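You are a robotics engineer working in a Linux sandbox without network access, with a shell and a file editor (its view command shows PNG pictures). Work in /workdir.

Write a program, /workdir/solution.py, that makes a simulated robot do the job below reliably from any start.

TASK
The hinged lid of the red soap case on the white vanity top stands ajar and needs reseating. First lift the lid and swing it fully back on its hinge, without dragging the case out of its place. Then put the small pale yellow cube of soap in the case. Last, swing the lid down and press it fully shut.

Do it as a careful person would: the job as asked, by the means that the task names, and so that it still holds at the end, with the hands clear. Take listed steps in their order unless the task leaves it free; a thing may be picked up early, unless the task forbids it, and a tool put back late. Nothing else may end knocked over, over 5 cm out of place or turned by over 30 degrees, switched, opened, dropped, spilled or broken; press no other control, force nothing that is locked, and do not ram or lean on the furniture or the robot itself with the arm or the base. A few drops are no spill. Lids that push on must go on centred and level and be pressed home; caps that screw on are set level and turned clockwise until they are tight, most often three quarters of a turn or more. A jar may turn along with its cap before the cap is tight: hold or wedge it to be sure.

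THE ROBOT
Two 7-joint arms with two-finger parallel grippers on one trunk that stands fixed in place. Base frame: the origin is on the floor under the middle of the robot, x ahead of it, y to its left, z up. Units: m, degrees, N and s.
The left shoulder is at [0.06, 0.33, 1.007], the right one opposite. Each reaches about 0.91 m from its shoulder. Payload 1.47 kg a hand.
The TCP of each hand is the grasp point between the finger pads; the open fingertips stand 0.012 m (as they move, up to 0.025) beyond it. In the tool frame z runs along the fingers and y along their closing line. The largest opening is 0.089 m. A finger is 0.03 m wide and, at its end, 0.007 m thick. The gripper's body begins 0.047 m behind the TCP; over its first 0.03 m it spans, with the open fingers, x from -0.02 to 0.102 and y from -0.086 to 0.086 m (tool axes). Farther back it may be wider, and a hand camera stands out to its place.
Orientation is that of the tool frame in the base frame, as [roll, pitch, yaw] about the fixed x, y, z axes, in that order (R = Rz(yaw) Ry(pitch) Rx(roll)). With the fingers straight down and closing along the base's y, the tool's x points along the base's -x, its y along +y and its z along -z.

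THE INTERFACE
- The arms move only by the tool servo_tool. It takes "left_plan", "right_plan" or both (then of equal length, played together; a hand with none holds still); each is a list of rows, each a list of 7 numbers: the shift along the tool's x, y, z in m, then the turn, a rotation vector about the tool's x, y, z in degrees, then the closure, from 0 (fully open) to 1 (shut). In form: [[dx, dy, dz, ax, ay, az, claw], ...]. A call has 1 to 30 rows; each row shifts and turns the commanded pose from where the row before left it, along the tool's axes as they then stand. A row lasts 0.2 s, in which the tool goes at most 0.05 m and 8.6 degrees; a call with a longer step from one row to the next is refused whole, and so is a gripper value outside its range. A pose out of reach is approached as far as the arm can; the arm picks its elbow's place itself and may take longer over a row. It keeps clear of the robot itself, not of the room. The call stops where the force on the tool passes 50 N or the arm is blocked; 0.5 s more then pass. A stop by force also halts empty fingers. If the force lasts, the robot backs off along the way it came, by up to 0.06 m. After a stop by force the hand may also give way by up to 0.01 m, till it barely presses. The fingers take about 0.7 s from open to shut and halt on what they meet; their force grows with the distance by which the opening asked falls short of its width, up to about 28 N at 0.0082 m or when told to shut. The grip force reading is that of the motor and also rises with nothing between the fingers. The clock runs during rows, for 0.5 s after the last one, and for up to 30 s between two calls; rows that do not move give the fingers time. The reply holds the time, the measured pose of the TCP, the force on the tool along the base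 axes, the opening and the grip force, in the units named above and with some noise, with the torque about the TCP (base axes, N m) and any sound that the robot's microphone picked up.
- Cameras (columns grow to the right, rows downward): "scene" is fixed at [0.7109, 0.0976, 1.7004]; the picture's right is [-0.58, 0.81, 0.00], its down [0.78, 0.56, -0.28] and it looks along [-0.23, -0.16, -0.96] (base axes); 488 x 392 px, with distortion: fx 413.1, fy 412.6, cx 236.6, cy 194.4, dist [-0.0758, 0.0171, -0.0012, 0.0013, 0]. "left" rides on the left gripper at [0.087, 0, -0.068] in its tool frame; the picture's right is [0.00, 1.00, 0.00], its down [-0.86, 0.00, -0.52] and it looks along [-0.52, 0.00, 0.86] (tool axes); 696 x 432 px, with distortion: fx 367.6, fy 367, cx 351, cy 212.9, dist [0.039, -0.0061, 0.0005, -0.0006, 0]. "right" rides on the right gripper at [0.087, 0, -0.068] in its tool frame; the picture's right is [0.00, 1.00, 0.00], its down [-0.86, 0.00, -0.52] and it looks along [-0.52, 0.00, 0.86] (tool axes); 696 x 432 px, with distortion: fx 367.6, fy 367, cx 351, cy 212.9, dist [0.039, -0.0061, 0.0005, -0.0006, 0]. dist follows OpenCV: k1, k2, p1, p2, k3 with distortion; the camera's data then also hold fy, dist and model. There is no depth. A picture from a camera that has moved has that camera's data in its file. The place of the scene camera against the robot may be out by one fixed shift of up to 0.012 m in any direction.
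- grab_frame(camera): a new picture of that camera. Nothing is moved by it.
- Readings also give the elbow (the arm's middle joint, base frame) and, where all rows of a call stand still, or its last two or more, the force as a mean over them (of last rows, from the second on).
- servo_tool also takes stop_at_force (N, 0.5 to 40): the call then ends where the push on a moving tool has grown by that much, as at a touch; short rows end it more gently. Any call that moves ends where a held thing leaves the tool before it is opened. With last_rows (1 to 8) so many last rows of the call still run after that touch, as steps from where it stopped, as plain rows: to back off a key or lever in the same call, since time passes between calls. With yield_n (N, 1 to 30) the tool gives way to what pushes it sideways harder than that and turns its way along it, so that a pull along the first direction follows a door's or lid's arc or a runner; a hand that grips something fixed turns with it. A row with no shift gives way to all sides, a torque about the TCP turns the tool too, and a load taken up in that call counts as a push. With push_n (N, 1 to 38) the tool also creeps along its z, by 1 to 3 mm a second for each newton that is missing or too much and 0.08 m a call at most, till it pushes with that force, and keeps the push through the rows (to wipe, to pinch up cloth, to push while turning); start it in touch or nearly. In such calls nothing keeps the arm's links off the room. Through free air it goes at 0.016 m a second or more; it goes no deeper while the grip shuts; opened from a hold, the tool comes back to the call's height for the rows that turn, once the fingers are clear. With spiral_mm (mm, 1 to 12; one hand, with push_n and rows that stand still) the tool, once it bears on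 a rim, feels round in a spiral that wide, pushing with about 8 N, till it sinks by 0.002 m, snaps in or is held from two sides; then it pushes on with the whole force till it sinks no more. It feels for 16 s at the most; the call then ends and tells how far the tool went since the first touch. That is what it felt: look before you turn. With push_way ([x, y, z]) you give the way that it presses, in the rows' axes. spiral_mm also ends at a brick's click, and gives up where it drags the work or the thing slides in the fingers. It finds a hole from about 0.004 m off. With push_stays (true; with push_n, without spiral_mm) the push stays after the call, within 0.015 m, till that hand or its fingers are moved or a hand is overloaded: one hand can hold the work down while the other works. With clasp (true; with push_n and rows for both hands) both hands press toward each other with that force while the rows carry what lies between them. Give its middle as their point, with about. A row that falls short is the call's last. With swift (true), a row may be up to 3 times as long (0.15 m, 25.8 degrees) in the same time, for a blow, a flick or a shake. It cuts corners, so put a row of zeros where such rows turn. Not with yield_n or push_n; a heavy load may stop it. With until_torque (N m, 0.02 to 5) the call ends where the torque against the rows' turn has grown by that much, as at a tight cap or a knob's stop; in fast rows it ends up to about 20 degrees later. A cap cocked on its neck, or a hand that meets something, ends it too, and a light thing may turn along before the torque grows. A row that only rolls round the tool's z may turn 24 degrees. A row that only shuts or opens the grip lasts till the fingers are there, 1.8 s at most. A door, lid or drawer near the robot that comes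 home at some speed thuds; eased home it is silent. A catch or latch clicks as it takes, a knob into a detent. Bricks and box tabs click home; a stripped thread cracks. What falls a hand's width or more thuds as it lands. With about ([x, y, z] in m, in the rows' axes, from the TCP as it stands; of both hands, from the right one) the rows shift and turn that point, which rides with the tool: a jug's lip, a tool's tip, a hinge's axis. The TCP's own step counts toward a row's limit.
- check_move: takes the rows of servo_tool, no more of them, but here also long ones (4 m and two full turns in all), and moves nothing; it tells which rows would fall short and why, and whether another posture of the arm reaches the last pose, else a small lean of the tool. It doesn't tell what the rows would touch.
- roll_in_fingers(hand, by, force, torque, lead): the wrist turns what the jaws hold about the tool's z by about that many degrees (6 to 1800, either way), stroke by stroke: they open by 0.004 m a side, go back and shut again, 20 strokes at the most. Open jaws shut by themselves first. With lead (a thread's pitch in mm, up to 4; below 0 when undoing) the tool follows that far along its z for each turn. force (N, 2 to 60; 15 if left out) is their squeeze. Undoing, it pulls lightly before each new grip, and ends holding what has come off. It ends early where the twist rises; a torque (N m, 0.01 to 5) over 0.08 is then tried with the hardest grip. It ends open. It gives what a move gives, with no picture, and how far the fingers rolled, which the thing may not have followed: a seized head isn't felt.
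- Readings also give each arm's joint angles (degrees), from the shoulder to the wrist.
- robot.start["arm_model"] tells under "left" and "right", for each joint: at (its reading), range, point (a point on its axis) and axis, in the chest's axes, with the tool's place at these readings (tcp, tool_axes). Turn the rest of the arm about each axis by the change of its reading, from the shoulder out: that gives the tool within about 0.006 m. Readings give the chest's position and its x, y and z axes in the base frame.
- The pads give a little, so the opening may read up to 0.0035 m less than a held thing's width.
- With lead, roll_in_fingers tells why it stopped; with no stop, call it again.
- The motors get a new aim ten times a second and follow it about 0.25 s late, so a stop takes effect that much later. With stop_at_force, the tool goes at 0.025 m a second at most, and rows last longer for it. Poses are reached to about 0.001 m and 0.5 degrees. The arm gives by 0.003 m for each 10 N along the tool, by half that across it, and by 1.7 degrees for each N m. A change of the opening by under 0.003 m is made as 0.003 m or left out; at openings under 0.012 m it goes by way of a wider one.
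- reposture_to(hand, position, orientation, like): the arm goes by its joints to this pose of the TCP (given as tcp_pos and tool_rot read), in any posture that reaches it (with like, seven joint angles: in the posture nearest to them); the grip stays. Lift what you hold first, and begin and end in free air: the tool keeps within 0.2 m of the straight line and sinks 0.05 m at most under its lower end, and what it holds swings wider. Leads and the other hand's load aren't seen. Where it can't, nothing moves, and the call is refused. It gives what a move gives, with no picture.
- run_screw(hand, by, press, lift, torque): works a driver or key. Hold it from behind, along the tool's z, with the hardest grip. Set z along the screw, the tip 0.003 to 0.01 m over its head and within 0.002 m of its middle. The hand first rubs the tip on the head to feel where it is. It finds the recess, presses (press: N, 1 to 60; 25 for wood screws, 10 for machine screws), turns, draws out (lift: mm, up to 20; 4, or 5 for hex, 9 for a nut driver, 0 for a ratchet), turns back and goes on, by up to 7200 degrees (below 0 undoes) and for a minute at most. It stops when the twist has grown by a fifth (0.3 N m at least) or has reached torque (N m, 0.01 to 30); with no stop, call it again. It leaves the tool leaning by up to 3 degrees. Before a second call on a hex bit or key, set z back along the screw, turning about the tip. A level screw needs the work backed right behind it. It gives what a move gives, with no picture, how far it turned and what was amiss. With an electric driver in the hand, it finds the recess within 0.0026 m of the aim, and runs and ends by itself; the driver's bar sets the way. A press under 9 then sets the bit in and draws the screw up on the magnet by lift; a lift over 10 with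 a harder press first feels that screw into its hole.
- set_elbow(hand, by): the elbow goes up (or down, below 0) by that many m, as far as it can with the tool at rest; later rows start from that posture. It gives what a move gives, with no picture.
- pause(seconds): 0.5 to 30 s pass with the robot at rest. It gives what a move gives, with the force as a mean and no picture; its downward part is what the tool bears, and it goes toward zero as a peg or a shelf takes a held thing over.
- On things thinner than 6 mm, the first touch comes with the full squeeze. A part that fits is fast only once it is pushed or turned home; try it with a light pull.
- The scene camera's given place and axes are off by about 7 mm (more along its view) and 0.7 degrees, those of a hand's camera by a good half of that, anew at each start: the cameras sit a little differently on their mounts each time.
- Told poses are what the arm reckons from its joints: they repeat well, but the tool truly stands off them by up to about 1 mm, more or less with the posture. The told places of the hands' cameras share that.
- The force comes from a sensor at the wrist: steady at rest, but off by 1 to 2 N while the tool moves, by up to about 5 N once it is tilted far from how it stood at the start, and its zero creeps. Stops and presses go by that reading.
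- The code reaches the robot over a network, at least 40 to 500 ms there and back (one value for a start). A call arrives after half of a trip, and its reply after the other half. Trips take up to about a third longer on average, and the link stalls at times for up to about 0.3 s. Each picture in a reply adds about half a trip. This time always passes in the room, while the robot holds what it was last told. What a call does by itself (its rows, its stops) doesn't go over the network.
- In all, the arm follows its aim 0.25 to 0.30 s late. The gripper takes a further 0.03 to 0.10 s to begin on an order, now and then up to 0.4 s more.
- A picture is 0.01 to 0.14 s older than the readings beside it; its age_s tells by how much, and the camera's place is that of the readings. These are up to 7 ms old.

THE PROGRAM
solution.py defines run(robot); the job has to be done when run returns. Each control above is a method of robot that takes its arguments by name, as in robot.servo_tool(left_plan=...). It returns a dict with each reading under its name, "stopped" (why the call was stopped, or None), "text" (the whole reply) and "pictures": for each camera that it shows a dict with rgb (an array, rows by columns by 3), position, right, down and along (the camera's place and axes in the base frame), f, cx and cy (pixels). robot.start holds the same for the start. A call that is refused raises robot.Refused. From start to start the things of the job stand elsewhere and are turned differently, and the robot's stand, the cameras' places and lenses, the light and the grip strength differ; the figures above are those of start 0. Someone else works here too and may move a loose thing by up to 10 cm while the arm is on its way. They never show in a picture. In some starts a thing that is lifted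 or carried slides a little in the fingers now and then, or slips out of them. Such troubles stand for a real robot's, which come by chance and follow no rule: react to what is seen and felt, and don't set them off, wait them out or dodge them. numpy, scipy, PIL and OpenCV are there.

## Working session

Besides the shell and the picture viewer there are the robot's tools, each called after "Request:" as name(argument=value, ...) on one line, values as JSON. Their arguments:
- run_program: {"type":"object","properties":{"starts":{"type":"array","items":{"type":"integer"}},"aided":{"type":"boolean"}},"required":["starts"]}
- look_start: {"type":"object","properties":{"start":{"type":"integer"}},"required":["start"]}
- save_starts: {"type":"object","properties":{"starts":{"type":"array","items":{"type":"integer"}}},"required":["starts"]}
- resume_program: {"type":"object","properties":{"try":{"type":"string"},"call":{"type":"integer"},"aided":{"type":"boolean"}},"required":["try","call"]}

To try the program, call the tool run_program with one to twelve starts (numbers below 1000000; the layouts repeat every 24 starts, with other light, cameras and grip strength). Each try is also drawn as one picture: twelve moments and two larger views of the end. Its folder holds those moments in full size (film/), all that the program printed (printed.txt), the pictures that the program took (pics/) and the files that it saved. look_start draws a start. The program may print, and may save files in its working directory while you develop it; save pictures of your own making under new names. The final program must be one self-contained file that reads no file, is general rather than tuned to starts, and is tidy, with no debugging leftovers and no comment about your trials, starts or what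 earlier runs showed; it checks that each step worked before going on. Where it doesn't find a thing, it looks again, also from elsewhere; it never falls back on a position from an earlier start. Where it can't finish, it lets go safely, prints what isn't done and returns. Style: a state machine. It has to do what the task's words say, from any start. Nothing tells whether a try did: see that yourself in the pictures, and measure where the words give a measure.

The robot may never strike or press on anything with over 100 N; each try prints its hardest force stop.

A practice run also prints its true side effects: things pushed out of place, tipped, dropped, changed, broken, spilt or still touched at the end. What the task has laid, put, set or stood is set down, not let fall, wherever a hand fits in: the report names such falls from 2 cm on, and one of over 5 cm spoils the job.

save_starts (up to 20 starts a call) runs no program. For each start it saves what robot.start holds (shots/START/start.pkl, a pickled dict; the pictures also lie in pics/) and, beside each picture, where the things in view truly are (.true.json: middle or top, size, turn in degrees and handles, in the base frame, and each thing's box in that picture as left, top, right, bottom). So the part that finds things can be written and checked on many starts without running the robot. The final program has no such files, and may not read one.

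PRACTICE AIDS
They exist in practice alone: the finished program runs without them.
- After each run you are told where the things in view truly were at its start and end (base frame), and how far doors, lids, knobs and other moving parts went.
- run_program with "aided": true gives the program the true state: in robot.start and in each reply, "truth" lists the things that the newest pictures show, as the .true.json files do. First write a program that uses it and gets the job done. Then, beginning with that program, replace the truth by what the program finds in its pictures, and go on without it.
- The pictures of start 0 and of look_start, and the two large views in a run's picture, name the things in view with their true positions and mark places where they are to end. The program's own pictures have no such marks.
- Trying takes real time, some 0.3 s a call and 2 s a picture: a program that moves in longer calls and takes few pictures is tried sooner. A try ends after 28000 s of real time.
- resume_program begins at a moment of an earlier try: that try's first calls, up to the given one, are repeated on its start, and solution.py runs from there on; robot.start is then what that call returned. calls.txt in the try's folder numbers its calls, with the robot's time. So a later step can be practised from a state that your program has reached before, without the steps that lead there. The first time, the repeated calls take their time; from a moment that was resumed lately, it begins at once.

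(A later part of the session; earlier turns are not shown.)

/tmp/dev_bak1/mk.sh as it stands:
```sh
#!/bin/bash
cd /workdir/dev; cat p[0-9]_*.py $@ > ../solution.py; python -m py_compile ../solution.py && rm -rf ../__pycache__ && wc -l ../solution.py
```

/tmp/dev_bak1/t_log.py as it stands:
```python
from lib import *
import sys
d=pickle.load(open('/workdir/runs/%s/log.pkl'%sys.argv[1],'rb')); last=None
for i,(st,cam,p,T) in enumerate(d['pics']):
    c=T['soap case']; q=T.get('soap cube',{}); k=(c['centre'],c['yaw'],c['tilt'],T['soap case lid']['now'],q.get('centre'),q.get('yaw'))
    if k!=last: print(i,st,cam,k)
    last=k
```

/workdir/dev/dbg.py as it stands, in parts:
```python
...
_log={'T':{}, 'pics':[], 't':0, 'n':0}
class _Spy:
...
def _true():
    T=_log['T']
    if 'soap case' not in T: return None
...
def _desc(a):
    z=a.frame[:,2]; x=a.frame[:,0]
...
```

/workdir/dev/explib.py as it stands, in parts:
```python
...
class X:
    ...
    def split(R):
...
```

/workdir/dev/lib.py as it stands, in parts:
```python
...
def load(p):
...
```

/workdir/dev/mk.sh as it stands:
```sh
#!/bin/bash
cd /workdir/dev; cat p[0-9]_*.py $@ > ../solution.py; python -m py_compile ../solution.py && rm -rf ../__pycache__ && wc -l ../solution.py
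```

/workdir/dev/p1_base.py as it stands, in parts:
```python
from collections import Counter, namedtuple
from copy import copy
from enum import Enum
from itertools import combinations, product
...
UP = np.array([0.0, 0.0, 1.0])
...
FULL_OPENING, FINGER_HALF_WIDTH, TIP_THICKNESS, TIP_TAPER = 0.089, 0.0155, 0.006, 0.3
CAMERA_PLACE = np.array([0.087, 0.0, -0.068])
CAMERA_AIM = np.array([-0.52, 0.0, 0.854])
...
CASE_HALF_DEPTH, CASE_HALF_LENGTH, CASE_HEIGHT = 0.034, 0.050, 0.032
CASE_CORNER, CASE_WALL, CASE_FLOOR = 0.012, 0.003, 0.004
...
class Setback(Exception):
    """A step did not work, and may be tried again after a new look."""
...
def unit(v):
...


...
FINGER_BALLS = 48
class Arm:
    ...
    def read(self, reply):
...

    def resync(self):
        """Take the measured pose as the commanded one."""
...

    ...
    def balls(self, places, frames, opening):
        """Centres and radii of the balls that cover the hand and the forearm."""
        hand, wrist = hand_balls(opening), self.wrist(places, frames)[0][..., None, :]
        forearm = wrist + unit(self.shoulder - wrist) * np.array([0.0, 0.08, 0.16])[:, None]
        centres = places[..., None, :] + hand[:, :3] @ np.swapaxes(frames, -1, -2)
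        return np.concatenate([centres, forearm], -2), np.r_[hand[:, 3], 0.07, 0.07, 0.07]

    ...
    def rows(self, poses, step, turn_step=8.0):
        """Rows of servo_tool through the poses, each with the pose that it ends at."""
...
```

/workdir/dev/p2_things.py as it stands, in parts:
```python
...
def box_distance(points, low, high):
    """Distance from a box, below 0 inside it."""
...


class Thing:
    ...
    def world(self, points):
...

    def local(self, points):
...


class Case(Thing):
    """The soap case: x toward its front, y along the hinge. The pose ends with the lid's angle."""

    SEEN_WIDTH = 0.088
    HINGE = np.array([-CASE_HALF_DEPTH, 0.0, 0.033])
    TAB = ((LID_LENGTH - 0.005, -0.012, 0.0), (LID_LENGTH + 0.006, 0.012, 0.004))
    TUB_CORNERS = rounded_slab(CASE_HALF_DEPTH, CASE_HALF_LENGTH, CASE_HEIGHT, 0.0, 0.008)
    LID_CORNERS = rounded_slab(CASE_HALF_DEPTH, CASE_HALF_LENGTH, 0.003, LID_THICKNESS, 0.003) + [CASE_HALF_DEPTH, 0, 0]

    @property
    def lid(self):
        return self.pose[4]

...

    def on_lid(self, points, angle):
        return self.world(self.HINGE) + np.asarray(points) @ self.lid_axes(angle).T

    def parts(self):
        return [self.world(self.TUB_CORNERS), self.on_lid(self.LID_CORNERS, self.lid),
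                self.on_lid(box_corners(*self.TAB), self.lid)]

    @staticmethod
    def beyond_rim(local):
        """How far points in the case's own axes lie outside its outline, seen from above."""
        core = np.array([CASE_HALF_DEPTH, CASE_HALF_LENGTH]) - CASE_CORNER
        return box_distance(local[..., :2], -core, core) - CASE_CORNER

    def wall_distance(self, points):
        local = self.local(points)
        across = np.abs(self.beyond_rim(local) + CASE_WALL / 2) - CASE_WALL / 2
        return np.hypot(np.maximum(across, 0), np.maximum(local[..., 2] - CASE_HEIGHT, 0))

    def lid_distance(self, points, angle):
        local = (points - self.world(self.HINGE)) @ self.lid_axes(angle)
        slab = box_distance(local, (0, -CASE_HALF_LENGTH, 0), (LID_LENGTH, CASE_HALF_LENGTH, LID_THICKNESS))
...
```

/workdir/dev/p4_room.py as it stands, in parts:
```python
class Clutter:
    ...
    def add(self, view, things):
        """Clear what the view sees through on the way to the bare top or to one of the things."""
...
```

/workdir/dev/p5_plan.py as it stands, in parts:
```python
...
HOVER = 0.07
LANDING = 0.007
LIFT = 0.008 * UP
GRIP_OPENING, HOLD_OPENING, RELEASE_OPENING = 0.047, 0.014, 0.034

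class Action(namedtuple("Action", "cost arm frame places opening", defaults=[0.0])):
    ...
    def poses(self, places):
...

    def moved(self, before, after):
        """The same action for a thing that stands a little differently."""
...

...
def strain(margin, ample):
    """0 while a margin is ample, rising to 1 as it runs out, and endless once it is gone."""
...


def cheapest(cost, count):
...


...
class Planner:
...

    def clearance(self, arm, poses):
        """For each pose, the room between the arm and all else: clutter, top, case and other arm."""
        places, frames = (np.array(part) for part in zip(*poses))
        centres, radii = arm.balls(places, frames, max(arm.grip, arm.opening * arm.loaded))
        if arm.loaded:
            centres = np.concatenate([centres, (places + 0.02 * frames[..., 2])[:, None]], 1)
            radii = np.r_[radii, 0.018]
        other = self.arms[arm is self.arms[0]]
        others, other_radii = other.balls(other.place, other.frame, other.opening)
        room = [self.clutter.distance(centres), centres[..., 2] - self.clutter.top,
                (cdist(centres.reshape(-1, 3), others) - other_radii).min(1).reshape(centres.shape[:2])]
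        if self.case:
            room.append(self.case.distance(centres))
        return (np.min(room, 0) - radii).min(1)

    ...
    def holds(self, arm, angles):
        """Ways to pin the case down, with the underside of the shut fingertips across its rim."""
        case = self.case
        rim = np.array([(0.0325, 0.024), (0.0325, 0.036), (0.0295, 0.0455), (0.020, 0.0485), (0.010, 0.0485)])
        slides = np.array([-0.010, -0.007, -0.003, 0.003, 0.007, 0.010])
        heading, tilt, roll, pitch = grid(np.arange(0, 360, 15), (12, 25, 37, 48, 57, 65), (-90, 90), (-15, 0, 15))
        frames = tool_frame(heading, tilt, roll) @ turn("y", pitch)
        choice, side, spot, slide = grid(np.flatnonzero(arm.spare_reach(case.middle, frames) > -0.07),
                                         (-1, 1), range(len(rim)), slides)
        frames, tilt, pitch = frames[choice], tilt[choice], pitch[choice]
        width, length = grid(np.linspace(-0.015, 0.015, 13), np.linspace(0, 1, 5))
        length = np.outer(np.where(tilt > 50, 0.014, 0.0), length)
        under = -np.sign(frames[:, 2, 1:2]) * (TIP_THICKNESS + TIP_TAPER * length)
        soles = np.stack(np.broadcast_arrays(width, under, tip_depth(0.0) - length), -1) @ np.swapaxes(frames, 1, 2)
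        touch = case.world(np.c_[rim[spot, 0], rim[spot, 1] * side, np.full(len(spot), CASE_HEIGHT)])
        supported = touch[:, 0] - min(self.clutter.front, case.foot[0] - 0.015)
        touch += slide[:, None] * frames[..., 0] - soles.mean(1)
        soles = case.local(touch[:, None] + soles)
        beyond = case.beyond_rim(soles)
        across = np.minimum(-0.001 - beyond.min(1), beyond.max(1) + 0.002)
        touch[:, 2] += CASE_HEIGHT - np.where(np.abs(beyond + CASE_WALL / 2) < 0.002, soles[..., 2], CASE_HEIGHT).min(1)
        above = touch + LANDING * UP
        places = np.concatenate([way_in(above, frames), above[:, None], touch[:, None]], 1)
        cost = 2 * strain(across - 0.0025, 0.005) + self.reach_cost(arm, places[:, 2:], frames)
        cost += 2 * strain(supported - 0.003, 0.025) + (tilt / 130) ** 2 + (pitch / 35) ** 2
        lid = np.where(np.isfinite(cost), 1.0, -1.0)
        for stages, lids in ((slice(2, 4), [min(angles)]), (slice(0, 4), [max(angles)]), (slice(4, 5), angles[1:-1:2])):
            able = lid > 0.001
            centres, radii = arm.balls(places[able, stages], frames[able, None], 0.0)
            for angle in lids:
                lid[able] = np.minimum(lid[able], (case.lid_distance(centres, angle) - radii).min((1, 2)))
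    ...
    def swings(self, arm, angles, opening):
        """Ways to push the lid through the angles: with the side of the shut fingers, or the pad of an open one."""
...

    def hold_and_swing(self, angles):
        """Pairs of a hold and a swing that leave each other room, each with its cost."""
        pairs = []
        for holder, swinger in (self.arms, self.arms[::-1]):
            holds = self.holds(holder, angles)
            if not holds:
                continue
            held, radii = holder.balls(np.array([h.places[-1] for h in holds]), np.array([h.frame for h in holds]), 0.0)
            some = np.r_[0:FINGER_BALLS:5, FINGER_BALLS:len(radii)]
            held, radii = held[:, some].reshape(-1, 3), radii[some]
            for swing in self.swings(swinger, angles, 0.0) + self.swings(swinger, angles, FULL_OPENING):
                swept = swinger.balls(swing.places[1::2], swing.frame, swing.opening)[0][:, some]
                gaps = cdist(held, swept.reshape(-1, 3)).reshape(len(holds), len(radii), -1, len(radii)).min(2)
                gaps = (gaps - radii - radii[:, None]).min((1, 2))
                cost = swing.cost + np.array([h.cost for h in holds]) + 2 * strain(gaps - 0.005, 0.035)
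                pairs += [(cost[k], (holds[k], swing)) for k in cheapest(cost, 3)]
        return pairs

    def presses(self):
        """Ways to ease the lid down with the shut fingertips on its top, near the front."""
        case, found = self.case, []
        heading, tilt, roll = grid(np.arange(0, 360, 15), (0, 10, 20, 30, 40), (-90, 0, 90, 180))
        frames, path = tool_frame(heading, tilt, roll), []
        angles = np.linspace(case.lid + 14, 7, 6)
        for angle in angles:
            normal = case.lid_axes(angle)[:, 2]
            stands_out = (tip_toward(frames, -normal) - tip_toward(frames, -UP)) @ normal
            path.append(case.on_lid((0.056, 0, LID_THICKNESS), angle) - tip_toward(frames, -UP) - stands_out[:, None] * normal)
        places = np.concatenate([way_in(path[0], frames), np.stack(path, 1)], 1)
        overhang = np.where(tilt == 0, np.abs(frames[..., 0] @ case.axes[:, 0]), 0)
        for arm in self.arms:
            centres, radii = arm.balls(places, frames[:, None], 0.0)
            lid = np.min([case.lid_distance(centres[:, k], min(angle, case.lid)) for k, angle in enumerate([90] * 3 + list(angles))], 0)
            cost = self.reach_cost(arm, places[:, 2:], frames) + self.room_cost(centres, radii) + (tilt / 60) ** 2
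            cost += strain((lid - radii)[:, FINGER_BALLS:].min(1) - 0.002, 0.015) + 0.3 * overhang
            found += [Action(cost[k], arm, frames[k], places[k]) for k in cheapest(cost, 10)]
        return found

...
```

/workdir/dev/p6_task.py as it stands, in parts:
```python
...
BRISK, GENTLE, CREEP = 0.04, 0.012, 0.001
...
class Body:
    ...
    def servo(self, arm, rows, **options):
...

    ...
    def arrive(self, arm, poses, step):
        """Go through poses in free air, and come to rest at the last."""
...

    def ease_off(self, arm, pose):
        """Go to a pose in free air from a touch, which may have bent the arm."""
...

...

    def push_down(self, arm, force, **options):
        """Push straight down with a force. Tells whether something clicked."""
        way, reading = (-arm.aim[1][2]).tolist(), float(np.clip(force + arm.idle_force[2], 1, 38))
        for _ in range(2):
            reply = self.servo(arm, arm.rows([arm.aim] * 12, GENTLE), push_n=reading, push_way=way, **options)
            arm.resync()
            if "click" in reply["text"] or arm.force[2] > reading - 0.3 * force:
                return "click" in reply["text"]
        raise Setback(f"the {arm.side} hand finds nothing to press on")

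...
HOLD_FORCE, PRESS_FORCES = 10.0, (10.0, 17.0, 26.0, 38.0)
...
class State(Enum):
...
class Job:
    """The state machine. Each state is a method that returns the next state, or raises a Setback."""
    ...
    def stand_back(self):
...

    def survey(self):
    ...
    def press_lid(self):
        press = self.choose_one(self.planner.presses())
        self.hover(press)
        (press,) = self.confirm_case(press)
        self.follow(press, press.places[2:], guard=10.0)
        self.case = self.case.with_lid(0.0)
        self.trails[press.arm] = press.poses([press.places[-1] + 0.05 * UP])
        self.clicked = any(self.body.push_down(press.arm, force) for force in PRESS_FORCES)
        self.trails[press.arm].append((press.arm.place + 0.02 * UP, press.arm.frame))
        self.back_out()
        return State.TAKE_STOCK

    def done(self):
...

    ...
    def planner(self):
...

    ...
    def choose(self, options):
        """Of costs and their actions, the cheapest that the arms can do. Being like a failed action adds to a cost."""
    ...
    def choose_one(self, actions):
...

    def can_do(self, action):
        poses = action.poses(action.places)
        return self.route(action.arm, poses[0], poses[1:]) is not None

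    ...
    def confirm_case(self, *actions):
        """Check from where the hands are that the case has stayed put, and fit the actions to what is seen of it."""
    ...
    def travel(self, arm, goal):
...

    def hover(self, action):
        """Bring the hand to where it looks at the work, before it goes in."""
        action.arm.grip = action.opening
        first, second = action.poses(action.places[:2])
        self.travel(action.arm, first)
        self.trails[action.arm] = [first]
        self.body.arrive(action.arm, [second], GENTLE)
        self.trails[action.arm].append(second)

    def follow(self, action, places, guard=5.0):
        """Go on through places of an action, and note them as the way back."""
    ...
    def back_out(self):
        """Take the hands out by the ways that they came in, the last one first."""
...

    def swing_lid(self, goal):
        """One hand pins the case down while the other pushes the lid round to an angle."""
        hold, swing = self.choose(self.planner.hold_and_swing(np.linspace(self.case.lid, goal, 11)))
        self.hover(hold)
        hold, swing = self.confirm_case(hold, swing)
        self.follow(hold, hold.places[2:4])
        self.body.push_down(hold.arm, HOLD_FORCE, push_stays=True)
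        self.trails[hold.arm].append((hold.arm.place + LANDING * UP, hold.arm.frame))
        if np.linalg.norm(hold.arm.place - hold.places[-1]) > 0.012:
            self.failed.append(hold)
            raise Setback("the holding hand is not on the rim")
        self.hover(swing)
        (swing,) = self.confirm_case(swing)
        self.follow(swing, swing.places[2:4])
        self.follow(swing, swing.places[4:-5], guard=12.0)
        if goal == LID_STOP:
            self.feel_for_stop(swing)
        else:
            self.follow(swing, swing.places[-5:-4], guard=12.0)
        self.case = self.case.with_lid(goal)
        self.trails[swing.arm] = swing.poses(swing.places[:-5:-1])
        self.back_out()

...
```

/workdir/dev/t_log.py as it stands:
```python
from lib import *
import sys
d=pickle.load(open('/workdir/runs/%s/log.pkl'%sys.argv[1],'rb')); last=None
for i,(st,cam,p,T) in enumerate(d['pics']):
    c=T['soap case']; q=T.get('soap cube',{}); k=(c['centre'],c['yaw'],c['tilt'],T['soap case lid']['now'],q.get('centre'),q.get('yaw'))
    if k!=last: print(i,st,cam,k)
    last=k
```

```bash
cd /workdir/dev && cp -r /workdir/dev /tmp/dev_bak2 && python - <<'EOF'
import re
p=open('p5_plan.py').read()
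old=p[p.index('    def hold_and_swing(self, angles):'):p.index('    def presses(self):')]
new='''    def with_swings(self, holds, angles):
        """Pairs of one of an arm's holds and a swing of the other arm that leave each other room, with their costs."""
        if not holds:
            return []
        holder, swinger, pairs = holds[0].arm, self.other(holds[0].arm), []
        held, radii = holder.balls(np.array([h.places[-1] for h in holds]), np.array([h.frame for h in holds]), 0.0)
        some = np.r_[0:FINGER_BALLS:5, FINGER_BALLS:len(radii)]
        held, radii = held[:, some].reshape(-1, 3), radii[some]
        trust = np.where(np.maximum.outer(radii, radii) < FOREARM_RADIUS, 1.0, 0.5)
        for swing in self.swings(swinger, angles, 0.0) + self.swings(swinger, angles, FULL_OPENING):
            swept = swinger.balls(swing.places[1::2], swing.frame, swing.opening)[0][:, some]
            gaps = cdist(held, swept.reshape(-1, 3)).reshape(len(holds), len(radii), -1, len(radii)).min(2)
            gaps = (trust * (gaps - np.add.outer(radii, radii))).min((1, 2))
            cost = swing.cost + np.array([h.cost for h in holds]) + 2 * strain(gaps - 0.005, 0.035)
            pairs += [(cost[k], (holds[k], swing)) for k in cheapest(cost, 3)]
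        return pairs

    def hold_and_swing(self, angles):
        return [pair for arm in self.arms for pair in self.with_swings(self.holds(arm, angles), angles)]

'''
p=p.replace(old,new)
p=p.replace('''        other = self.arms[arm is self.arms[0]]
''','''        other = self.other(arm)
''')
p=p.replace('''    def clearance(self, arm, poses):''','''    def other(self, arm):
        return next(each for each in self.arms if each is not arm)

    def clearance(self, arm, poses):''')
open('p5_plan.py','w').write(p)

p=open('p1_base.py').read()
p=p.replace("np.r_[hand[:, 3], 0.07, 0.07, 0.07]","np.r_[hand[:, 3], [FOREARM_RADIUS] * 3]")
p=p.replace("CAMERA_PLACE = ","FOREARM_RADIUS = 0.07\nCAMERA_PLACE = ",1)
p=p.replace("from copy import copy\n","from contextlib import contextmanager\nfrom copy import copy\n")
open('p1_base.py','w').write(p)

p=open('p6_task.py').read()
old=p[p.index('    def swing_lid(self, goal):'):p.index('        self.hover(swing)\n')]
new='''    def swing_lid(self, goal):
        """One hand pins the case down while the other pushes the lid round to an angle."""
        hold, _ = self.choose(self.planner.hold_and_swing(np.linspace(self.case.lid, goal, 11)))
        hold = self.pin_down(hold)
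        with self.blaming(hold):
            pairs = self.planner.with_swings([hold], np.linspace(self.case.lid, goal, 11))
            swing = self.choose_one([swing._replace(cost=cost - hold.cost) for cost, (_, swing) in pairs])
'''
p=p.replace(old,new)
p=p.replace('''    def swing_lid(self, goal):''','''    def pin_down(self, hold):
        """Press on the rim of the case and keep pressing. Returns the hold as it was made."""
        self.hover(hold)
        (hold,) = self.confirm_case(hold)
        self.follow(hold, hold.places[2:4])
        with self.blaming(hold):
            self.body.push_down(hold.arm, HOLD_FORCE, push_stays=True)
            self.trails[hold.arm].append((hold.arm.place + LANDING * UP, hold.arm.frame))
            if np.linalg.norm(hold.arm.place - hold.places[-1]) > 0.012:
                raise Setback("the holding hand is not on the rim")
        return hold

    def swing_lid(self, goal):''')
p=p.replace('''        self.travel(action.arm, first)
        self.trails[action.arm] = [first]
        self.body.arrive(action.arm, [second], GENTLE)
''','''        with self.blaming(action):
            self.travel(action.arm, first)
            self.trails[action.arm] = [first]
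            self.body.arrive(action.arm, [second], GENTLE)
''')
p=p.replace('''    def can_do(self, action):''','''    @contextmanager
    def blaming(self, action):
        """Note the action as a failed one if what follows meets a setback."""
        try:
            yield
        except Setback:
            self.failed.append(action)
            raise

    def can_do(self, action):''')
open('p6_task.py','w').write(p)
EOF
python t_brk.py v 2>&1 | cut -c1-330
```

```text
2 [0.63, 0.16] 32  4.39 [l c1.50 t19 h-82 reach105 clut11 top28 lid4 at[41. 22.] | r* c2.70 t31 h105 reach3 clut47 top32] 0.32 5s
4 [0.65, -0.07] -42  3.55 [r c2.56 t66 h31 reach88 clut4 top16 lid4 at[ 42. -40.] | l* c0.99 t18 h15 reach33 clut46 top32] 0.67 6s
6 [0.56, 0.23] -93  0.80 NONE[(200, 0, 0), (200, 0, 0)] 5s
6 [0.56, 0.23] 42  2.89 [r c2.64 t66 h91 reach61 clut17 top17 lid1 at[ 34. -49.] | l* c0.12 t18 h-81 reach135 clut24 top48] 0.70 6s
8 [0.62, 0.16] 40  2.68 [r c2.48 t66 h91 reach27 clut20 top16 lid2 at[ 44. -45.] | l* c0.08 t25 h-102 reach92 clut23 top48] 0.29 4s
9 [0.73, 0.03] -31  2.83 [r c1.11 t29 h62 reach48 clut21 top28 lid5 at[ 41. -45.] | l* c1.63 t10 h-31 reach10 clut24 top31] 0.23 2s
9 [0.73, 0.03] 14  4.02 [l c1.67 t29 h-62 reach47 clut12 top28 lid4 at[41. 48.] | r* c2.30 t31 h87 reach5 clut13 top32] 0.99 2s
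9 [0.73, 0.03] 59  3.05 [r c2.43 t66 h14 reach126 clut32 top17 lid1 at[34. 50.] | l c0.09 t31 h-48 reach38 clut24 top44] 0.29 5s
10 [0.65, 0.13] 31  3.58 [r c3.42 t66 h76 reach69 clut9 top16 lid1 at[ 44. -47.] | l* c0.16 t18 h-92 reach102 clut27 top48] 0.52 4s
14 [0.7, -0.04] -44  3.61 [l c2.63 t66 h1 reach106 clut17 top17 lid1 at[ 34. -50.] | r* c0.18 t25 h98 reach28 clut33 top48] 0.19 4s
0 [0.72, 0.06] 13  3.22 [l c1.42 t29 h-77 reach33 clut14 top28 lid5 at[41. 45.] | r* c1.77 t31 h86 reach7 clut26 top32] 0.33 3s
0 [0.72, 0.06] 58  3.31 [r c1.84 t66 h-1 reach79 clut40 top16 lid3 at[43. 43.] | l c0.32 t18 h-65 reach20 clut45 top44] 0.10 4s
5 [0.72, 0.25] 17  NONE[(2, 6, 35), (0, 0, 0)] 3.79 [r c3.79 t66 h61 reach6 clut10 top17 lid1 at[ 24. -50.] | l c0.00 t25 h17 reach144 clut39 top50] 1s
5 [0.72, 0.25] 62  NONE[(9, 18, 27), (0, 0, 0)] 4.58 [r c3.39 t66 h29 reach1 clut22 top17 lid1 at[32. 50.] | l* c0.08 t16 h-10 reach42 clut21 top63] 2s
19 [0.67, 0.27] 5  3.95 [r c3.04 t66 h76 reach6 clut7 top16 lid4 at[ 43. -40.] | l c0.67 t0 h-175 reach19 clut27 top48] 0.89 2s
19 [0.67, 0.27] 50  NONE[(0, 13, 26), (0, 0, 0)] NONE[(3, 50, 44), (0, 1, 0)] 2s
21 [0.69, -0.11] -45  5.78 [l c4.38 t66 h1 reach67 clut0 top17 lid1 at[ 34. -50.] | r* c0.12 t25 h97 reach36 clut21 top48] 0.51 3s
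19 [0.67, 0.27] 95  2.78 [r c1.40 t66 h29 reach41 clut41 top16 lid3 at[43. 42.] | l* c1.02 t10 h-85 reach23 clut8 top47] 0.91 3s
19 [0.67, 0.27] -130  2.91 [r c0.40 t65 h45 reach68 clut62 top14 lid7 at[ 22. -45.] | l* c0.90 t20 h50 reach45 clut9 top47] 1.02 3s
7 [0.54, 0.1] 180  1.57 [r c1.57 t65 h30 reach63 clut181 top18 lid6 at[26. 32.] | l* c0.00 t20 h-0 reach131 clut77 top47] 0.45 6s
```

```bash
cd /workdir && cat > dev/dbg3.py <<'EOF'

HOLD_FORCE=18.0
VERBOSE=True
Job.find_soap=lambda s: State.DONE
EOF
dev/mk.sh dbg.py dbg3.py; sed -n 160,170p runs/023_start2/calls.txt
```

```text
1438 ../solution.py
160 378.9 s servo_tool
161 379.3 s grab_frame
162 380.2 s check_move
163 385.9 s servo_tool
164 387.0 s reposture_to
165 387.4 s grab_frame
166 388.0 s grab_frame
167 388.6 s grab_frame
168 390.2 s pause
169 390.7 s check_move
170 392.2 s servo_tool
```

Request:
resume_program(try="023_start2", call=167, aided=true)

```text
start 2: the program ran to its end; ended at 1286 s after 440 calls; force stops 0; side effects: soap case tipped; soap case was pushed out of place; picture: runs/025_start2/film.png
truly, at the start (base frame, m): soap case lid middle [0.635, 0.157, 0.875], turned to 29.8 degrees (shut 0.0, open 130.0); soap cube middle [0.74, -0.029, 0.832], turned -49.0 degrees; soap case middle [0.633, 0.164, 0.836], turned -163.0 degrees; drinking glass middle [0.569, 0.39, 0.868], turned -90.0 degrees; hair roller middle [0.689, 0.35, 0.851], turned -90.0 degrees; hair roller middle [0.689, 0.41, 0.851], turned -90.0 degrees
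truly, at the end (base frame, m): soap case lid middle [0.673, 0.191, 0.862], turned to 33.5 degrees (shut 0.0, open 130.0); soap cube middle [0.74, -0.029, 0.832], turned -49.0 degrees; soap case middle [0.635, 0.176, 0.854], turned 113.0 degrees; drinking glass middle [0.569, 0.39, 0.868], turned -90.0 degrees
truly, parts that move: soap case lid turns from 0 (shut) to 130 (open) degrees: 29.8 at the start, 26.8 to 130 on the way, 33.5 at the end; roller heater switch turns from -9 (shut) to 9 (open) degrees: -9 at the start, -9 to -9 on the way, -9 at the end; vaporiser switch turns from -9 (shut) to 9 (open) degrees: -9 at the start, -9 to -9 on the way, -9 at the end; toothbrush button slides from 0 (shut) to 3 (open) mm: -0 at the start, -0 to -0 on the way, -0 at the end; charger contact lid turns from 0 (shut) to 100 (open) degrees: 100 at the start, 100 to 100 on the way, 100 at the end; hair dryer switch turns from -9 (shut) to 9 (open) degrees: -9 at the start, -9 to -9 on the way, -9 at the end; vanity top right drawer slides from 0 (shut) to 362 (open) mm: 0 at the start, 0 to 0 on the way, 0 at the end; vanity top middle drawer slides from 0 (shut) to 362 (open) mm: 0 at the start, 0 to 0 on the way, 0 at the end
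#33 t447 ([2.0, 0.1, 1.5, 0.1, 1.3], 28.3) OPEN_LID
  plan | l 1.34 t19 h-82 c57 | r* 2.10 t31 h104 c-53
   #42 l 0 5.0 F [0.3, 0.6, 0.1] z 0.8824 
  plan | r* 2.39 t31 h105 c-53
   track 0.39 7.4
   #51 r 0 5.0 F [0.4, -0.7, 1.3] z 0.8853 stopped in row 6 (right hand): FORCE
Setback in swinging the lid back: the right hand did not get through: stopped in row 6 (right hand): the force on the tool changed by as much as was asked; the commanded pose now lies on the row's line, as far along as the tool got
#96 t579 ([1.1, 0.3, 1.9, 0.3, 1.5], 35.7) OPEN_LID
  plan | r 1.53 t40 h84 c-21 | l 0.02 t18 h-89 c-146
   #105 r 0 5.0 F [0.0, -0.1, 0.2] z 0.88 
   track 0.19 38.4
Setback in swinging the lid back: the case is no longer where it was
Setback in finding the case: nothing red has the shape of the case
Setback in finding the case: nothing red has the shape of the case
Setback in finding the case: nothing red has the shape of the case
Setback in finding the case: nothing red has the shape of the case
Setback in finding the case: nothing red has the shape of the case
Not done: swinging the lid back, putting the soap in the case, pressing the lid shut.
end t1286 calls 440 pics 107 cpu 75
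```

```bash
cd /workdir && python dev/t_log.py 025_start2 | cut -c1-200 | head -30; head -c 300 solution.py >/dev/null; tail -5 solution.py; grep -n "HOLD_FORCE" dev/p6_task.py
```

```text
0 None left ([0.631, 0.163, 0.836], 121.0, 0, 28.3, [0.74, -0.029, 0.832], -49.0)
12 OPEN_LID left ([0.635, 0.162, 0.843], 121.0, 14, 28.3, [0.74, -0.029, 0.832], -49.0)
13 OPEN_LID right ([0.635, 0.162, 0.843], 122.0, 14, 28.3, [0.74, -0.029, 0.832], -49.0)
14 OPEN_LID scene ([0.635, 0.161, 0.843], 122.0, 14, 28.3, [0.74, -0.029, 0.832], -49.0)
15 OPEN_LID left ([0.623, 0.156, 0.836], 124.0, 0, 35.7, [0.74, -0.029, 0.832], -49.0)
27 OPEN_LID left ([0.638, 0.171, 0.866], 107.0, 102, 34.5, [0.74, -0.029, 0.832], -49.0)
28 OPEN_LID right ([0.634, 0.172, 0.854], 107.0, 90, 33.5, [0.74, -0.029, 0.832], -49.0)
30 OPEN_LID left ([0.635, 0.176, 0.854], 113.0, 90, 33.5, [0.74, -0.029, 0.832], -49.0)
        pickle.dump(dict(pics=_log['pics'],start={k:v for k,v in robot.start.items() if k!='pictures'}),open('log.pkl','wb'))

HOLD_FORCE=18.0
VERBOSE=True
Job.find_soap=lambda s: State.DONE
97:HOLD_FORCE, PRESS_FORCES = 10.0, (10.0, 17.0, 26.0, 38.0)
417:            self.body.push_down(hold.arm, HOLD_FORCE, push_stays=True)
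```

View /workdir/runs/025_start2/film.png

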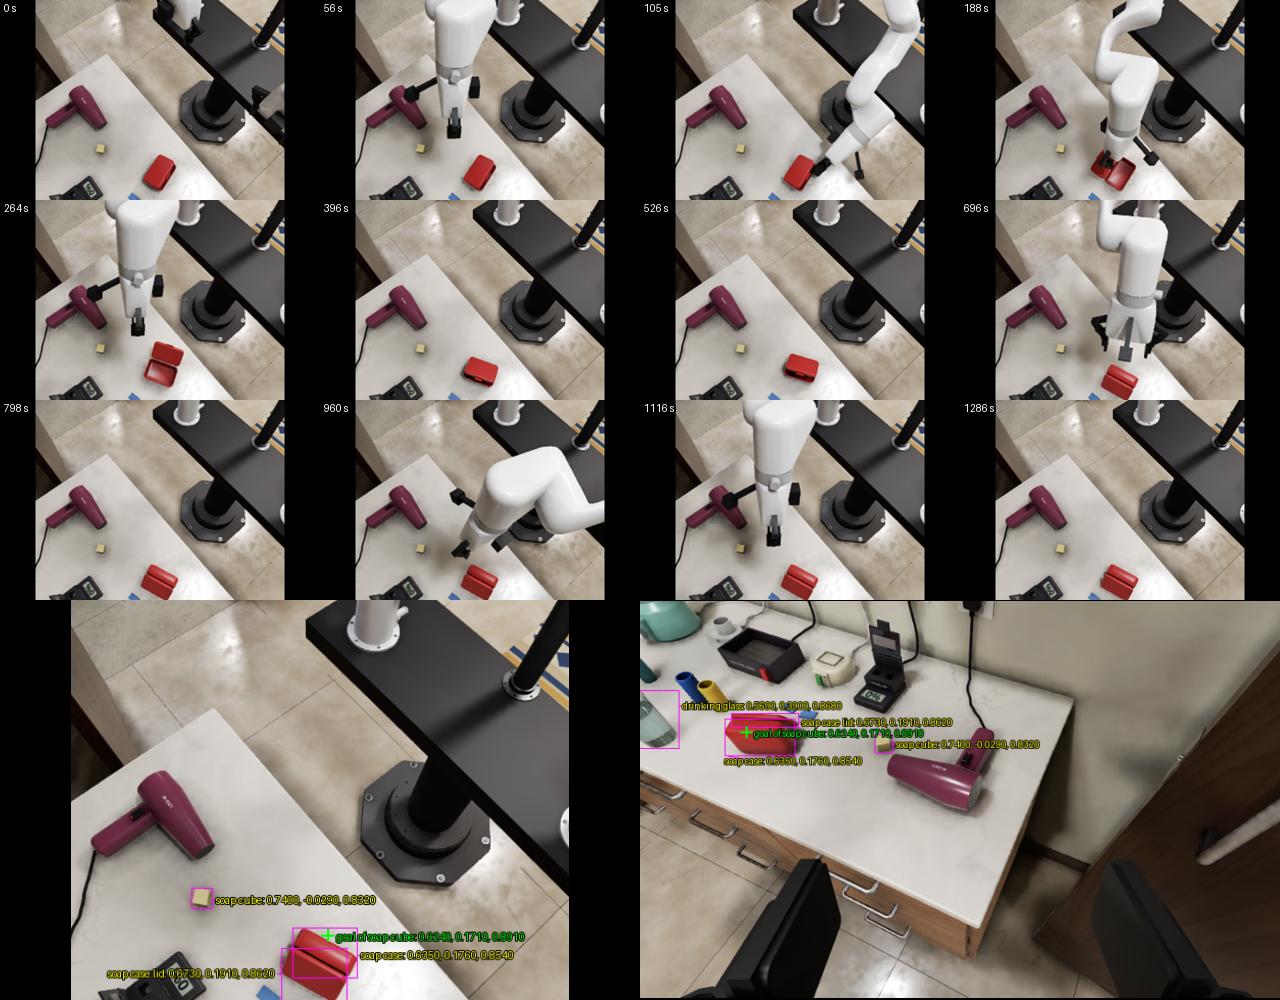

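```bash
cd /workdir && python - <<'EOF'
import pickle,glob,re
for p in sorted(glob.glob('runs/0[12]*_start*/log.pkl')):
    try: d=pickle.load(open(p,'rb'))
    except Exception as e: continue
    out=[]; last=None
    for i,x in enumerate(d['pics']):
        T=x[-1]
        if not isinstance(T,dict) or 'soap case' not in T: continue
        c=T['soap case']
        if (c['tilt'] or abs(c['centre'][2]-0.836)>0.0005):
            k=(x[0],c['tilt'],c['centre'][2])
            if k!=last: out.append(k)
            last=k
    if d['pics'] and any(isinstance(x[-1],dict) and x[-1] for x in d['pics']):
        pl=[re.sub(r'\s+',' ',l.split('|')[1]) for l in open(p.replace('log.pkl','printed.txt')) if l.count('|')==2]
        print(p.split('/')[1],pl,out[:5])
EOF
```

```text
012_start1 [] []
013_start1 [] []
013_start19 [] []
014_start0 [] []
014_start14 [] []
014_start15 [] []
014_start2 [] []
014_start3 [] []
014_start4 [] []
014_start5 [] []
014_start6 [] []
015_start4 [] [('OPEN_LID', 1, 0.836)]
016_start4 [] [('OPEN_LID', 1, 0.836), ('OPEN_LID', 2, 0.837)]
017_start10 [] []
017_start16 [] []
017_start17 [] [('OPEN_LID', 1, 0.836)]
017_start2 [] []
017_start4 [] []
017_start7 [] []
017_start8 [] []
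017_start9 [] []
018_start11 [] []
018_start12 [] []
018_start13 [] [('OPEN_LID', 1, 0.836)]
018_start18 [] []
018_start20 [] []
018_start21 [] []
018_start22 [] []
018_start23 [] []
018_start7 [] []
019_start11 [] []
019_start20 [] [('LOWER_LID', 149, 0.031)]
019_start3 [] [('OPEN_LID', 2, 0.837), ('OPEN_LID', 1, 0.837)]
020_start13 [] []
020_start4 [] []
022_start10 [] []
022_start14 [] []
022_start2 [] []
022_start4 [] []
022_start9 [] []
023_start10 [' r 0.28 t57 h75 c-15 ', ' l 1.51 t12 h-60 c-150 ', ' l 2.11 t12 h-45 c-135 '] []
023_start2 [' r 0.26 t65 h0 c90 ', ' l 0.33 t19 h-97 c42 ', ' l 1.32 t19 h-82 c57 ', ' l 0.44 t19 h-82 c57 '] [('OPEN_LID', 7, 0.84), ('OPEN_LID', 8, 0.84)]
023_start8 [' r 0.27 t65 h30 c120 ', ' l 0.55 t29 h-92 c24 ', ' r 4.25 t66 h-16 c76 '] [('OPEN_LID', 1, 0.836)]
025_start2 [' l 1.34 t19 h-82 c57 ', ' r 1.53 t40 h84 c-21 '] [('OPEN_LID', 14, 0.843), ('OPEN_LID', 102, 0.866), ('OPEN_LID', 90, 0.854)]
```

```bash
cd /workdir && cat > dev/dbg3.py <<'EOF'

def run(robot):
    spy=_Spy(robot); j=Job(spy); j.stand_back(); j.survey()
    base=j.case; off=base.pose-_true().pose
    ang=np.linspace(base.lid,130,11)
    hold0,_=j.choose(j.planner.hold_and_swing(ang))
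    z=hold0.frame[:,2]
    print('at',np.round(1e3*base.local(hold0.places[-1]+z*0.024)))
    def state():
        spy.grab_frame(camera='scene'); c=_log['T']['soap case']; return '%d°'%c['tilt']
    first=True
    for name,force,stays,lean in (('stays',10,True,0),('nostay',10,False,0),('plain',10,None,0),('lean12',10,True,12),('lean20',10,True,20),('plainlean',10,None,12),('stays7',7,True,0)):
        state(); now=Case(_true().pose+off); hold=hold0.moved(base,now); arm=hold.arm
        if first: j.hover(hold); first=False
        j.body.arrive(arm,hold.poses(hold.places[2:4]),GENTLE)
        inward=unit((now.foot-hold.places[-1])*[1,1,0]); inward=-now.axes[:,0]
        d=unit(-UP+inward*np.tan(np.radians(lean)))
        if lean: j.body.arrive(arm,[(hold.places[-1]-d*LANDING,hold.frame)],GENTLE)
        p0=_true().pose
        r=j.body.servo(arm,arm.rows([arm.aim]*12,GENTLE),push_n=float(force+arm.idle_force[2]),push_way=(arm.aim[1].T@d).tolist(),**({'push_stays':True} if stays else {}))
        arm.resync()
        out=[]
        if stays is None:
            r=spy.pause(seconds=0.5); arm.read(r); arm.resync(); f=arm.force[2]-arm.idle_force[2]
            if f<7:
                j.body.servo(arm,arm.rows([(arm.place+d*0.003,arm.frame)]*3,CREEP))
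        for k in range(6):
            r=spy.pause(seconds=0.5 if k==0 else 5); arm.read(r); s=state()
            F=(arm.force-arm.idle_force)@now.axes
            out.append('%s F%s z%.1f'%(s,np.round(F,1).tolist(),1e3*(arm.place[2]-hold.places[-1][2])))
            if _log['T']['soap case']['tilt']>11: break
        arm.resync(); j.body.ease_off(arm,(arm.place+LANDING*UP,arm.frame)); j.body.arrive(arm,hold.poses(hold.places[3:1:-1]),GENTLE)
        state(); print(name,' | '.join(out),'moved',np.round((_true().pose-p0)*[1e3,1e3,1e3,1,1],1).tolist())
EOF
dev/mk.sh dbg.py dbg3.py
```

```text
1467 ../solution.py
```

Request:
resume_program(try="023_start2", call=167, aided=true)

```text
start 2: the program ran to its end; ended at 785 s after 174 calls; force stops 0; side effects: soap case was pushed out of place; picture: runs/026_start2/film.png
truly, at the start (base frame, m): soap case lid middle [0.635, 0.157, 0.875], turned to 29.8 degrees (shut 0.0, open 130.0); soap cube middle [0.74, -0.029, 0.832], turned -49.0 degrees; soap case middle [0.633, 0.164, 0.836], turned -163.0 degrees; drinking glass middle [0.569, 0.39, 0.868], turned -90.0 degrees; hair roller middle [0.689, 0.35, 0.851], turned -90.0 degrees; hair roller middle [0.689, 0.41, 0.851], turned -90.0 degrees
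truly, at the end (base frame, m): soap case lid middle [0.621, 0.154, 0.873], turned to 25.5 degrees (shut 0.0, open 130.0); soap cube middle [0.74, -0.029, 0.832], turned -49.0 degrees; soap case middle [0.626, 0.157, 0.836], turned 122.0 degrees; mosquito mat middle [0.749, 0.22, 0.822], turned -90.0 degrees; mosquito mat middle [0.749, 0.17, 0.822], turned -75.0 degrees; hair roller middle [0.689, 0.35, 0.851], turned -90.0 degrees; roller heater switch middle [0.794, 0.315, 0.845], turned to -9.0 degrees (shut -9.0, open 9.0); drinking glass middle [0.569, 0.39, 0.868], turned -90.0 degrees; vaporiser switch middle [0.836, 0.2, 0.84], turned to -9.0 degrees (shut -9.0, open 9.0); hair roller middle [0.689, 0.41, 0.851], turned -90.0 degrees; mosquito vaporiser middle [0.887, 0.2, 0.842], turned -90.0 degrees; roller heater middle [0.849, 0.37, 0.845], turned -90.0 degrees; battery charger middle [0.871, 0.06, 0.856], turned -90.0 degrees; charger contact lid middle [0.923, 0.06, 0.927], turned to 100.0 degrees (shut 0.0, open 100.0); electric toothbrush middle [0.689, 0.57, 0.93], turned -90.0 degrees; vanity top middle drawer middle [0.732, 0.47, 0.66], slid to 0.0 (shut 0.0, open 0.362)
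truly, parts that move: soap case lid turns from 0 (shut) to 130 (open) degrees: 29.8 at the start, 25.5 to 29.8 on the way, 25.5 at the end; brush head turns from 0 (shut) to 360 (open) degrees: -0 at the start, -0 to -0 on the way, -0 at the end; roller heater switch turns from -9 (shut) to 9 (open) degrees: -9 at the start, -9 to -9 on the way, -9 at the end; vaporiser switch turns from -9 (shut) to 9 (open) degrees: -9 at the start, -9 to -9 on the way, -9 at the end; toothbrush button slides from 0 (shut) to 3 (open) mm: -0 at the start, -0 to -0 on the way, -0 at the end; charger contact lid turns from 0 (shut) to 100 (open) degrees: 100 at the start, 100 to 100 on the way, 100 at the end; hair dryer switch turns from -9 (shut) to 9 (open) degrees: -9 at the start, -9 to -9 on the way, -9 at the end; vanity top right drawer slides from 0 (shut) to 362 (open) mm: 0 at the start, 0 to 0 on the way, 0 at the end
#33 t447 ([1.7, 0.1, 1.3, 0.1, 1.2], 28.3) OPEN_LID
  plan | l 1.33 t19 h-82 c57 | r* 2.10 t31 h104 c-53
at [44. 23. 31.]
stays 4° F[-0.0, 1.3, 9.7] z-2.6 | 2° F[-0.4, 0.6, 9.8] z-2.6 | 0° F[-0.6, 0.1, 9.8] z-2.6 | 0° F[-0.5, 0.2, 9.9] z-2.6 | 0° F[-0.3, 0.2, 9.8] z-2.6 | 0° F[-0.3, -0.1, 9.4] z-2.6 moved [1.0, -1.0, 0.0, 0.0, -0.4]
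nostay 5° F[-0.4, 1.1, 9.3] z-2.6 | 3° F[-0.4, 0.3, 9.3] z-2.6 | 1° F[-0.6, -0.1, 9.4] z-2.6 | 0° F[-1.0, -0.1, 9.8] z-2.6 | 0° F[-0.6, -0.4, 9.4] z-2.6 | 0° F[-0.5, -0.1, 9.3] z-2.6 moved [-1.0, 0.0, 0.0, 0.0, -0.4]
plain 6° F[0.2, 0.6, 9.7] z-2.7 | 7° F[0.4, 0.0, 9.9] z-2.8 | 8° F[0.6, -0.2, 9.4] z-2.9 | 11° F[1.1, -0.5, 8.7] z-3.1 | 13° F[1.4, -0.2, 8.9] z-3.1 moved [1.0, 0.0, 0.0, 0.0, -0.4]
lean12 0° F[0.2, 1.6, 9.7] z-2.5 | 0° F[0.4, 1.1, 9.4] z-2.5 | 0° F[0.4, 0.8, 9.7] z-2.5 | 0° F[0.8, 0.8, 9.2] z-2.5 | 0° F[0.6, 0.7, 9.7] z-2.5 | 0° F[0.6, 0.4, 9.5] z-2.5 moved [-2.0, -1.0, 0.0, 0.0, -0.4]
lean20 0° F[1.4, 1.4, 8.9] z-2.2 | 0° F[1.1, 1.1, 9.0] z-2.2 | 0° F[0.9, 0.9, 9.0] z-2.0 | 0° F[0.6, 0.7, 9.2] z-2.0 | 0° F[0.4, 0.6, 9.3] z-2.1 | 0° F[0.6, 0.7, 9.1] z-2.1 moved [-2.0, -2.0, 0.0, 1.0, -0.4]
plainlean 0° F[0.2, 0.7, 9.9] z-2.6 | 0° F[0.3, 0.1, 9.7] z-2.6 | 0° F[0.3, 0.1, 9.7] z-2.7 | 0° F[0.3, 0.1, 10.0] z-2.7 | 0° F[0.2, -0.1, 9.8] z-2.7 | 0° F[-0.2, 0.2, 9.5] z-2.7 moved [-2.0, -1.0, 0.0, 0.0, -0.4]
stays7 1° F[-0.5, 0.9, 6.9] z-2.2 | 0° F[-0.5, 0.1, 6.9] z-2.4 | 0° F[-0.5, 0.1, 7.0] z-2.4 | 0° F[0.0, 0.0, 6.7] z-2.4 | 0° F[-0.2, -0.1, 6.9] z-2.4 | 0° F[-0.2, -0.2, 6.7] z-2.4 moved [0.0, -1.0, 0.0, 0.0, -0.4]
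```

```bash
cd /workdir/dev && python - <<'EOF'
p=open('p5_plan.py').read()
p=p.replace('''        above = touch + LANDING * UP
''','''        above = touch + LANDING * (UP + np.tan(np.radians(HOLD_LEAN)) * outward)
''')
p=p.replace('''        touch = case.world(np.c_[rim[spot, 0], rim[spot, 1] * side, np.full(len(spot), CASE_HEIGHT)])
''','''        spots = np.c_[rim[spot, 0], rim[spot, 1] * side, np.full(len(spot), CASE_HEIGHT)]
        touch, outward = case.world(spots), case.outward(spots)
''')
p=p.replace('''LANDING = 0.007
''','''LANDING = 0.007
HOLD_LEAN = 10.0
''')
p=p.replace('''        """Ways to pin the case down, with the underside of the shut fingertips across its rim."""''',
'''        """Ways to pin the case down, with the underside of the shut fingertips across its rim.

        The last move leans inward, since a push straight down on the rim can tip the case.
        """''')
open('p5_plan.py','w').write(p)
p=open('p2_things.py').read()
p=p.replace('''    @staticmethod
    def beyond_rim(local):
        """How far points in the case's own axes lie outside its outline, seen from above."""
        core = np.array([CASE_HALF_DEPTH, CASE_HALF_LENGTH]) - CASE_CORNER
        return box_distance(local[..., :2], -core, core) - CASE_CORNER
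''','''    def beyond_rim(self, local):
        """How far points in the case's own axes lie outside its outline, seen from above."""
        return box_distance(local[..., :2], -self.CORE, self.CORE) - CASE_CORNER

    def outward(self, local):
        """For points on the rim in the case's own axes, the level direction out of the case."""
        return unit(local[..., :2] - np.clip(local[..., :2], -self.CORE, self.CORE)) @ self.axes.T[:2]
''')
p=p.replace('''    HINGE = np.array''','''    CORE = np.array([CASE_HALF_DEPTH, CASE_HALF_LENGTH]) - CASE_CORNER
    HINGE = np.array''')
open('p2_things.py','w').write(p)
p=open('p6_task.py').read()
p=p.replace('''    def push_down(self, arm, force, **options):
        """Push straight down with a force. Tells whether something clicked."""
        way, reading = (-arm.aim[1][2]).tolist(), float(np.clip(force + arm.idle_force[2], 1, 38))
''','''    def push(self, arm, direction, force, **options):
        """Push in a direction with a force. Tells whether something clicked."""
        way, reading = (direction @ arm.aim[1]).tolist(), float(np.clip(force - arm.idle_force @ direction, 1, 38))
''')
p=p.replace('''arm.force[2] > reading - 0.3 * force''','''-arm.force @ direction > reading - 0.3 * force''')
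p=p.replace('''self.body.push_down(press.arm, force)''','''self.body.push(press.arm, -UP, force)''')
p=p.replace('''self.body.push_down(hold.arm, HOLD_FORCE, push_stays=True)''','''self.body.push(hold.arm, unit(hold.places[-1] - hold.places[-2]), HOLD_FORCE, push_stays=True)''')
open('p6_task.py','w').write(p)
EOF
grep -n "Case.beyond_rim\|push_down" p[0-9]_*.py dbg.py; cd /workdir; cat > dev/dbg3.py <<'EOF'

def run(robot):
    spy=_Spy(robot); j=Job(spy); j.stand_back(); j.survey()
    base=j.case; off=base.pose-_true().pose
    def state():
        spy.grab_frame(camera='scene'); c=_log['T']['soap case']; return '%d°'%c['tilt']
    def kind(h,c):
        z=h.frame[:,2]; p=c.local(h.places[-1]+z*0.024); t=np.degrees(np.arccos(-z[2]))
        return (h.arm.side, int(t//24), abs(p[1])>0.041)
    ang=np.linspace(base.lid,130,11); done=set()
    for n in range(7):
        state(); now=j.case=Case(_true().pose+off); ang=np.linspace(now.lid,130,11)
        H=[h for a in j.arms for h in j.planner.holds(a,ang) if kind(h,now) not in done and h.cost<3.2]
        if not H: break
        hold=j.choose_one(H); done.add(kind(hold,now)); arm=hold.arm
        print(_desc(hold),'at',np.round(1e3*now.local(hold.places[-1]+hold.frame[:,2]*0.024)))
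        j.hover(hold)
        for force in (10,18):
            state(); h=hold.moved(now,Case(_true().pose+off)); p0=_true().pose
            j.body.arrive(arm,h.poses(h.places[2:4]),GENTLE)
            j.body.push(arm,unit(h.places[-1]-h.places[-2]),force,push_stays=True); out=[]
            for k in range(5):
                r=spy.pause(seconds=0.5 if k==0 else 6); arm.read(r); out.append(state())
                if _log['T']['soap case']['tilt']>9: break
            F=(arm.force-arm.idle_force)@now.axes
            arm.resync(); j.body.ease_off(arm,(arm.place+LANDING*UP,arm.frame)); j.body.arrive(arm,h.poses(h.places[3:1:-1]),GENTLE)
            state(); d=_true().pose-p0
            print('    ',force,*out,'F',np.round(F,1),'moved',np.round(1e3*d[:3]@now.axes,1)[:2],d[3:].round(1))
        j.back_out()
EOF
dev/mk.sh dbg.py dbg3.py
```

```text
1471 ../solution.py
```

Request:
resume_program(try="023_start2", call=167, aided=true)

```text
start 2: the program ran to its end; ended at 909 s after 219 calls; force stops 0; side effects: soap case was pushed out of place; picture: runs/027_start2/film.png
truly, at the start (base frame, m): soap case lid middle [0.635, 0.157, 0.875], turned to 29.8 degrees (shut 0.0, open 130.0); soap cube middle [0.74, -0.029, 0.832], turned -49.0 degrees; soap case middle [0.633, 0.164, 0.836], turned -163.0 degrees; drinking glass middle [0.569, 0.39, 0.868], turned -90.0 degrees; hair roller middle [0.689, 0.35, 0.851], turned -90.0 degrees; hair roller middle [0.689, 0.41, 0.851], turned -90.0 degrees
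truly, at the end (base frame, m): soap case lid middle [0.617, 0.148, 0.873], turned to 25.3 degrees (shut 0.0, open 130.0); soap cube middle [0.74, -0.029, 0.832], turned -49.0 degrees; soap case middle [0.622, 0.15, 0.836], turned 120.0 degrees; drinking glass middle [0.569, 0.39, 0.868], turned -90.0 degrees
truly, parts that move: soap case lid turns from 0 (shut) to 130 (open) degrees: 29.8 at the start, 25.3 to 29.8 on the way, 25.3 at the end; brush head turns from 0 (shut) to 360 (open) degrees: -0 at the start, -0 to -0 on the way, -0 at the end; roller heater switch turns from -9 (shut) to 9 (open) degrees: -9 at the start, -9 to -9 on the way, -9 at the end; vaporiser switch turns from -9 (shut) to 9 (open) degrees: -9 at the start, -9 to -9 on the way, -9 at the end; toothbrush button slides from 0 (shut) to 3 (open) mm: -0 at the start, -0 to -0 on the way, -0 at the end; charger contact lid turns from 0 (shut) to 100 (open) degrees: 100 at the start, 100 to 100 on the way, 100 at the end; hair dryer switch turns from -9 (shut) to 9 (open) degrees: -9 at the start, -9 to -9 on the way, -9 at the end; vanity top right drawer slides from 0 (shut) to 362 (open) mm: 0 at the start, 0 to 0 on the way, 0 at the end
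#33 t448 ([1.7, 0.2, 1.5, 0.2, 1.1], 28.3) OPEN_LID
l 0.30 t19 h-97 c42 at [ 41. -40.  32.]
     10 0° 0° 0° 0° 0° F [0.1 0.5 9.4] moved [-1.4 -0.3] [ 0.  -0.3]
     18 0° 0° 0° 0° 0° F [-0.2 -0.2 17.6] moved [-1.6 -2.6] [-1.  -0.4]
l 0.58 t19 h-112 c-153 at [ 39. -42.  32.]
     10 0° 0° 0° 0° 0° F [ 0.2 -0.1 10.3] moved [-2.2  0.1] [ 0.  -0.4]
     18 0° 0° 0° 0° 0° F [ 0.1  0.4 17.8] moved [-1.  -1.7] [ 0.  -0.4]
  plan | l 0.81 t29 h-92 c24
l 0.81 t29 h-92 c24 at [ 39. -42.  34.]
     10 0° 0° 0° 0° 0° F [0.4 0.6 9.1] moved [-3.1  0.6] [ 0.  -0.4]
     18 3° 0° 0° 0° 0° F [ 0.1  0.  18. ] moved [-1.  -1.7] [ 0.  -0.4]
  plan | l 0.87 t29 h-77 c-141
l 0.87 t29 h-77 c-141 at [ 44. -40.  32.]
     10 0° 0° 0° 0° 0° F [ 0.  -0.6  9.3] moved [-2.2  0.1] [ 0.  -0.3]
     18 0° 0° 0° 0° 0° F [ 0.1  0.  18.2] moved [-1.9 -1.2] [ 0.  -0.4]
```

```bash
cd /workdir && cat > dev/dbg3.py <<'EOF'

HOLD_FORCE=10.0
Job.find_soap=lambda s: State.DONE
EOF
dev/mk.sh dbg.py dbg3.py
```

```text
1445 ../solution.py
```

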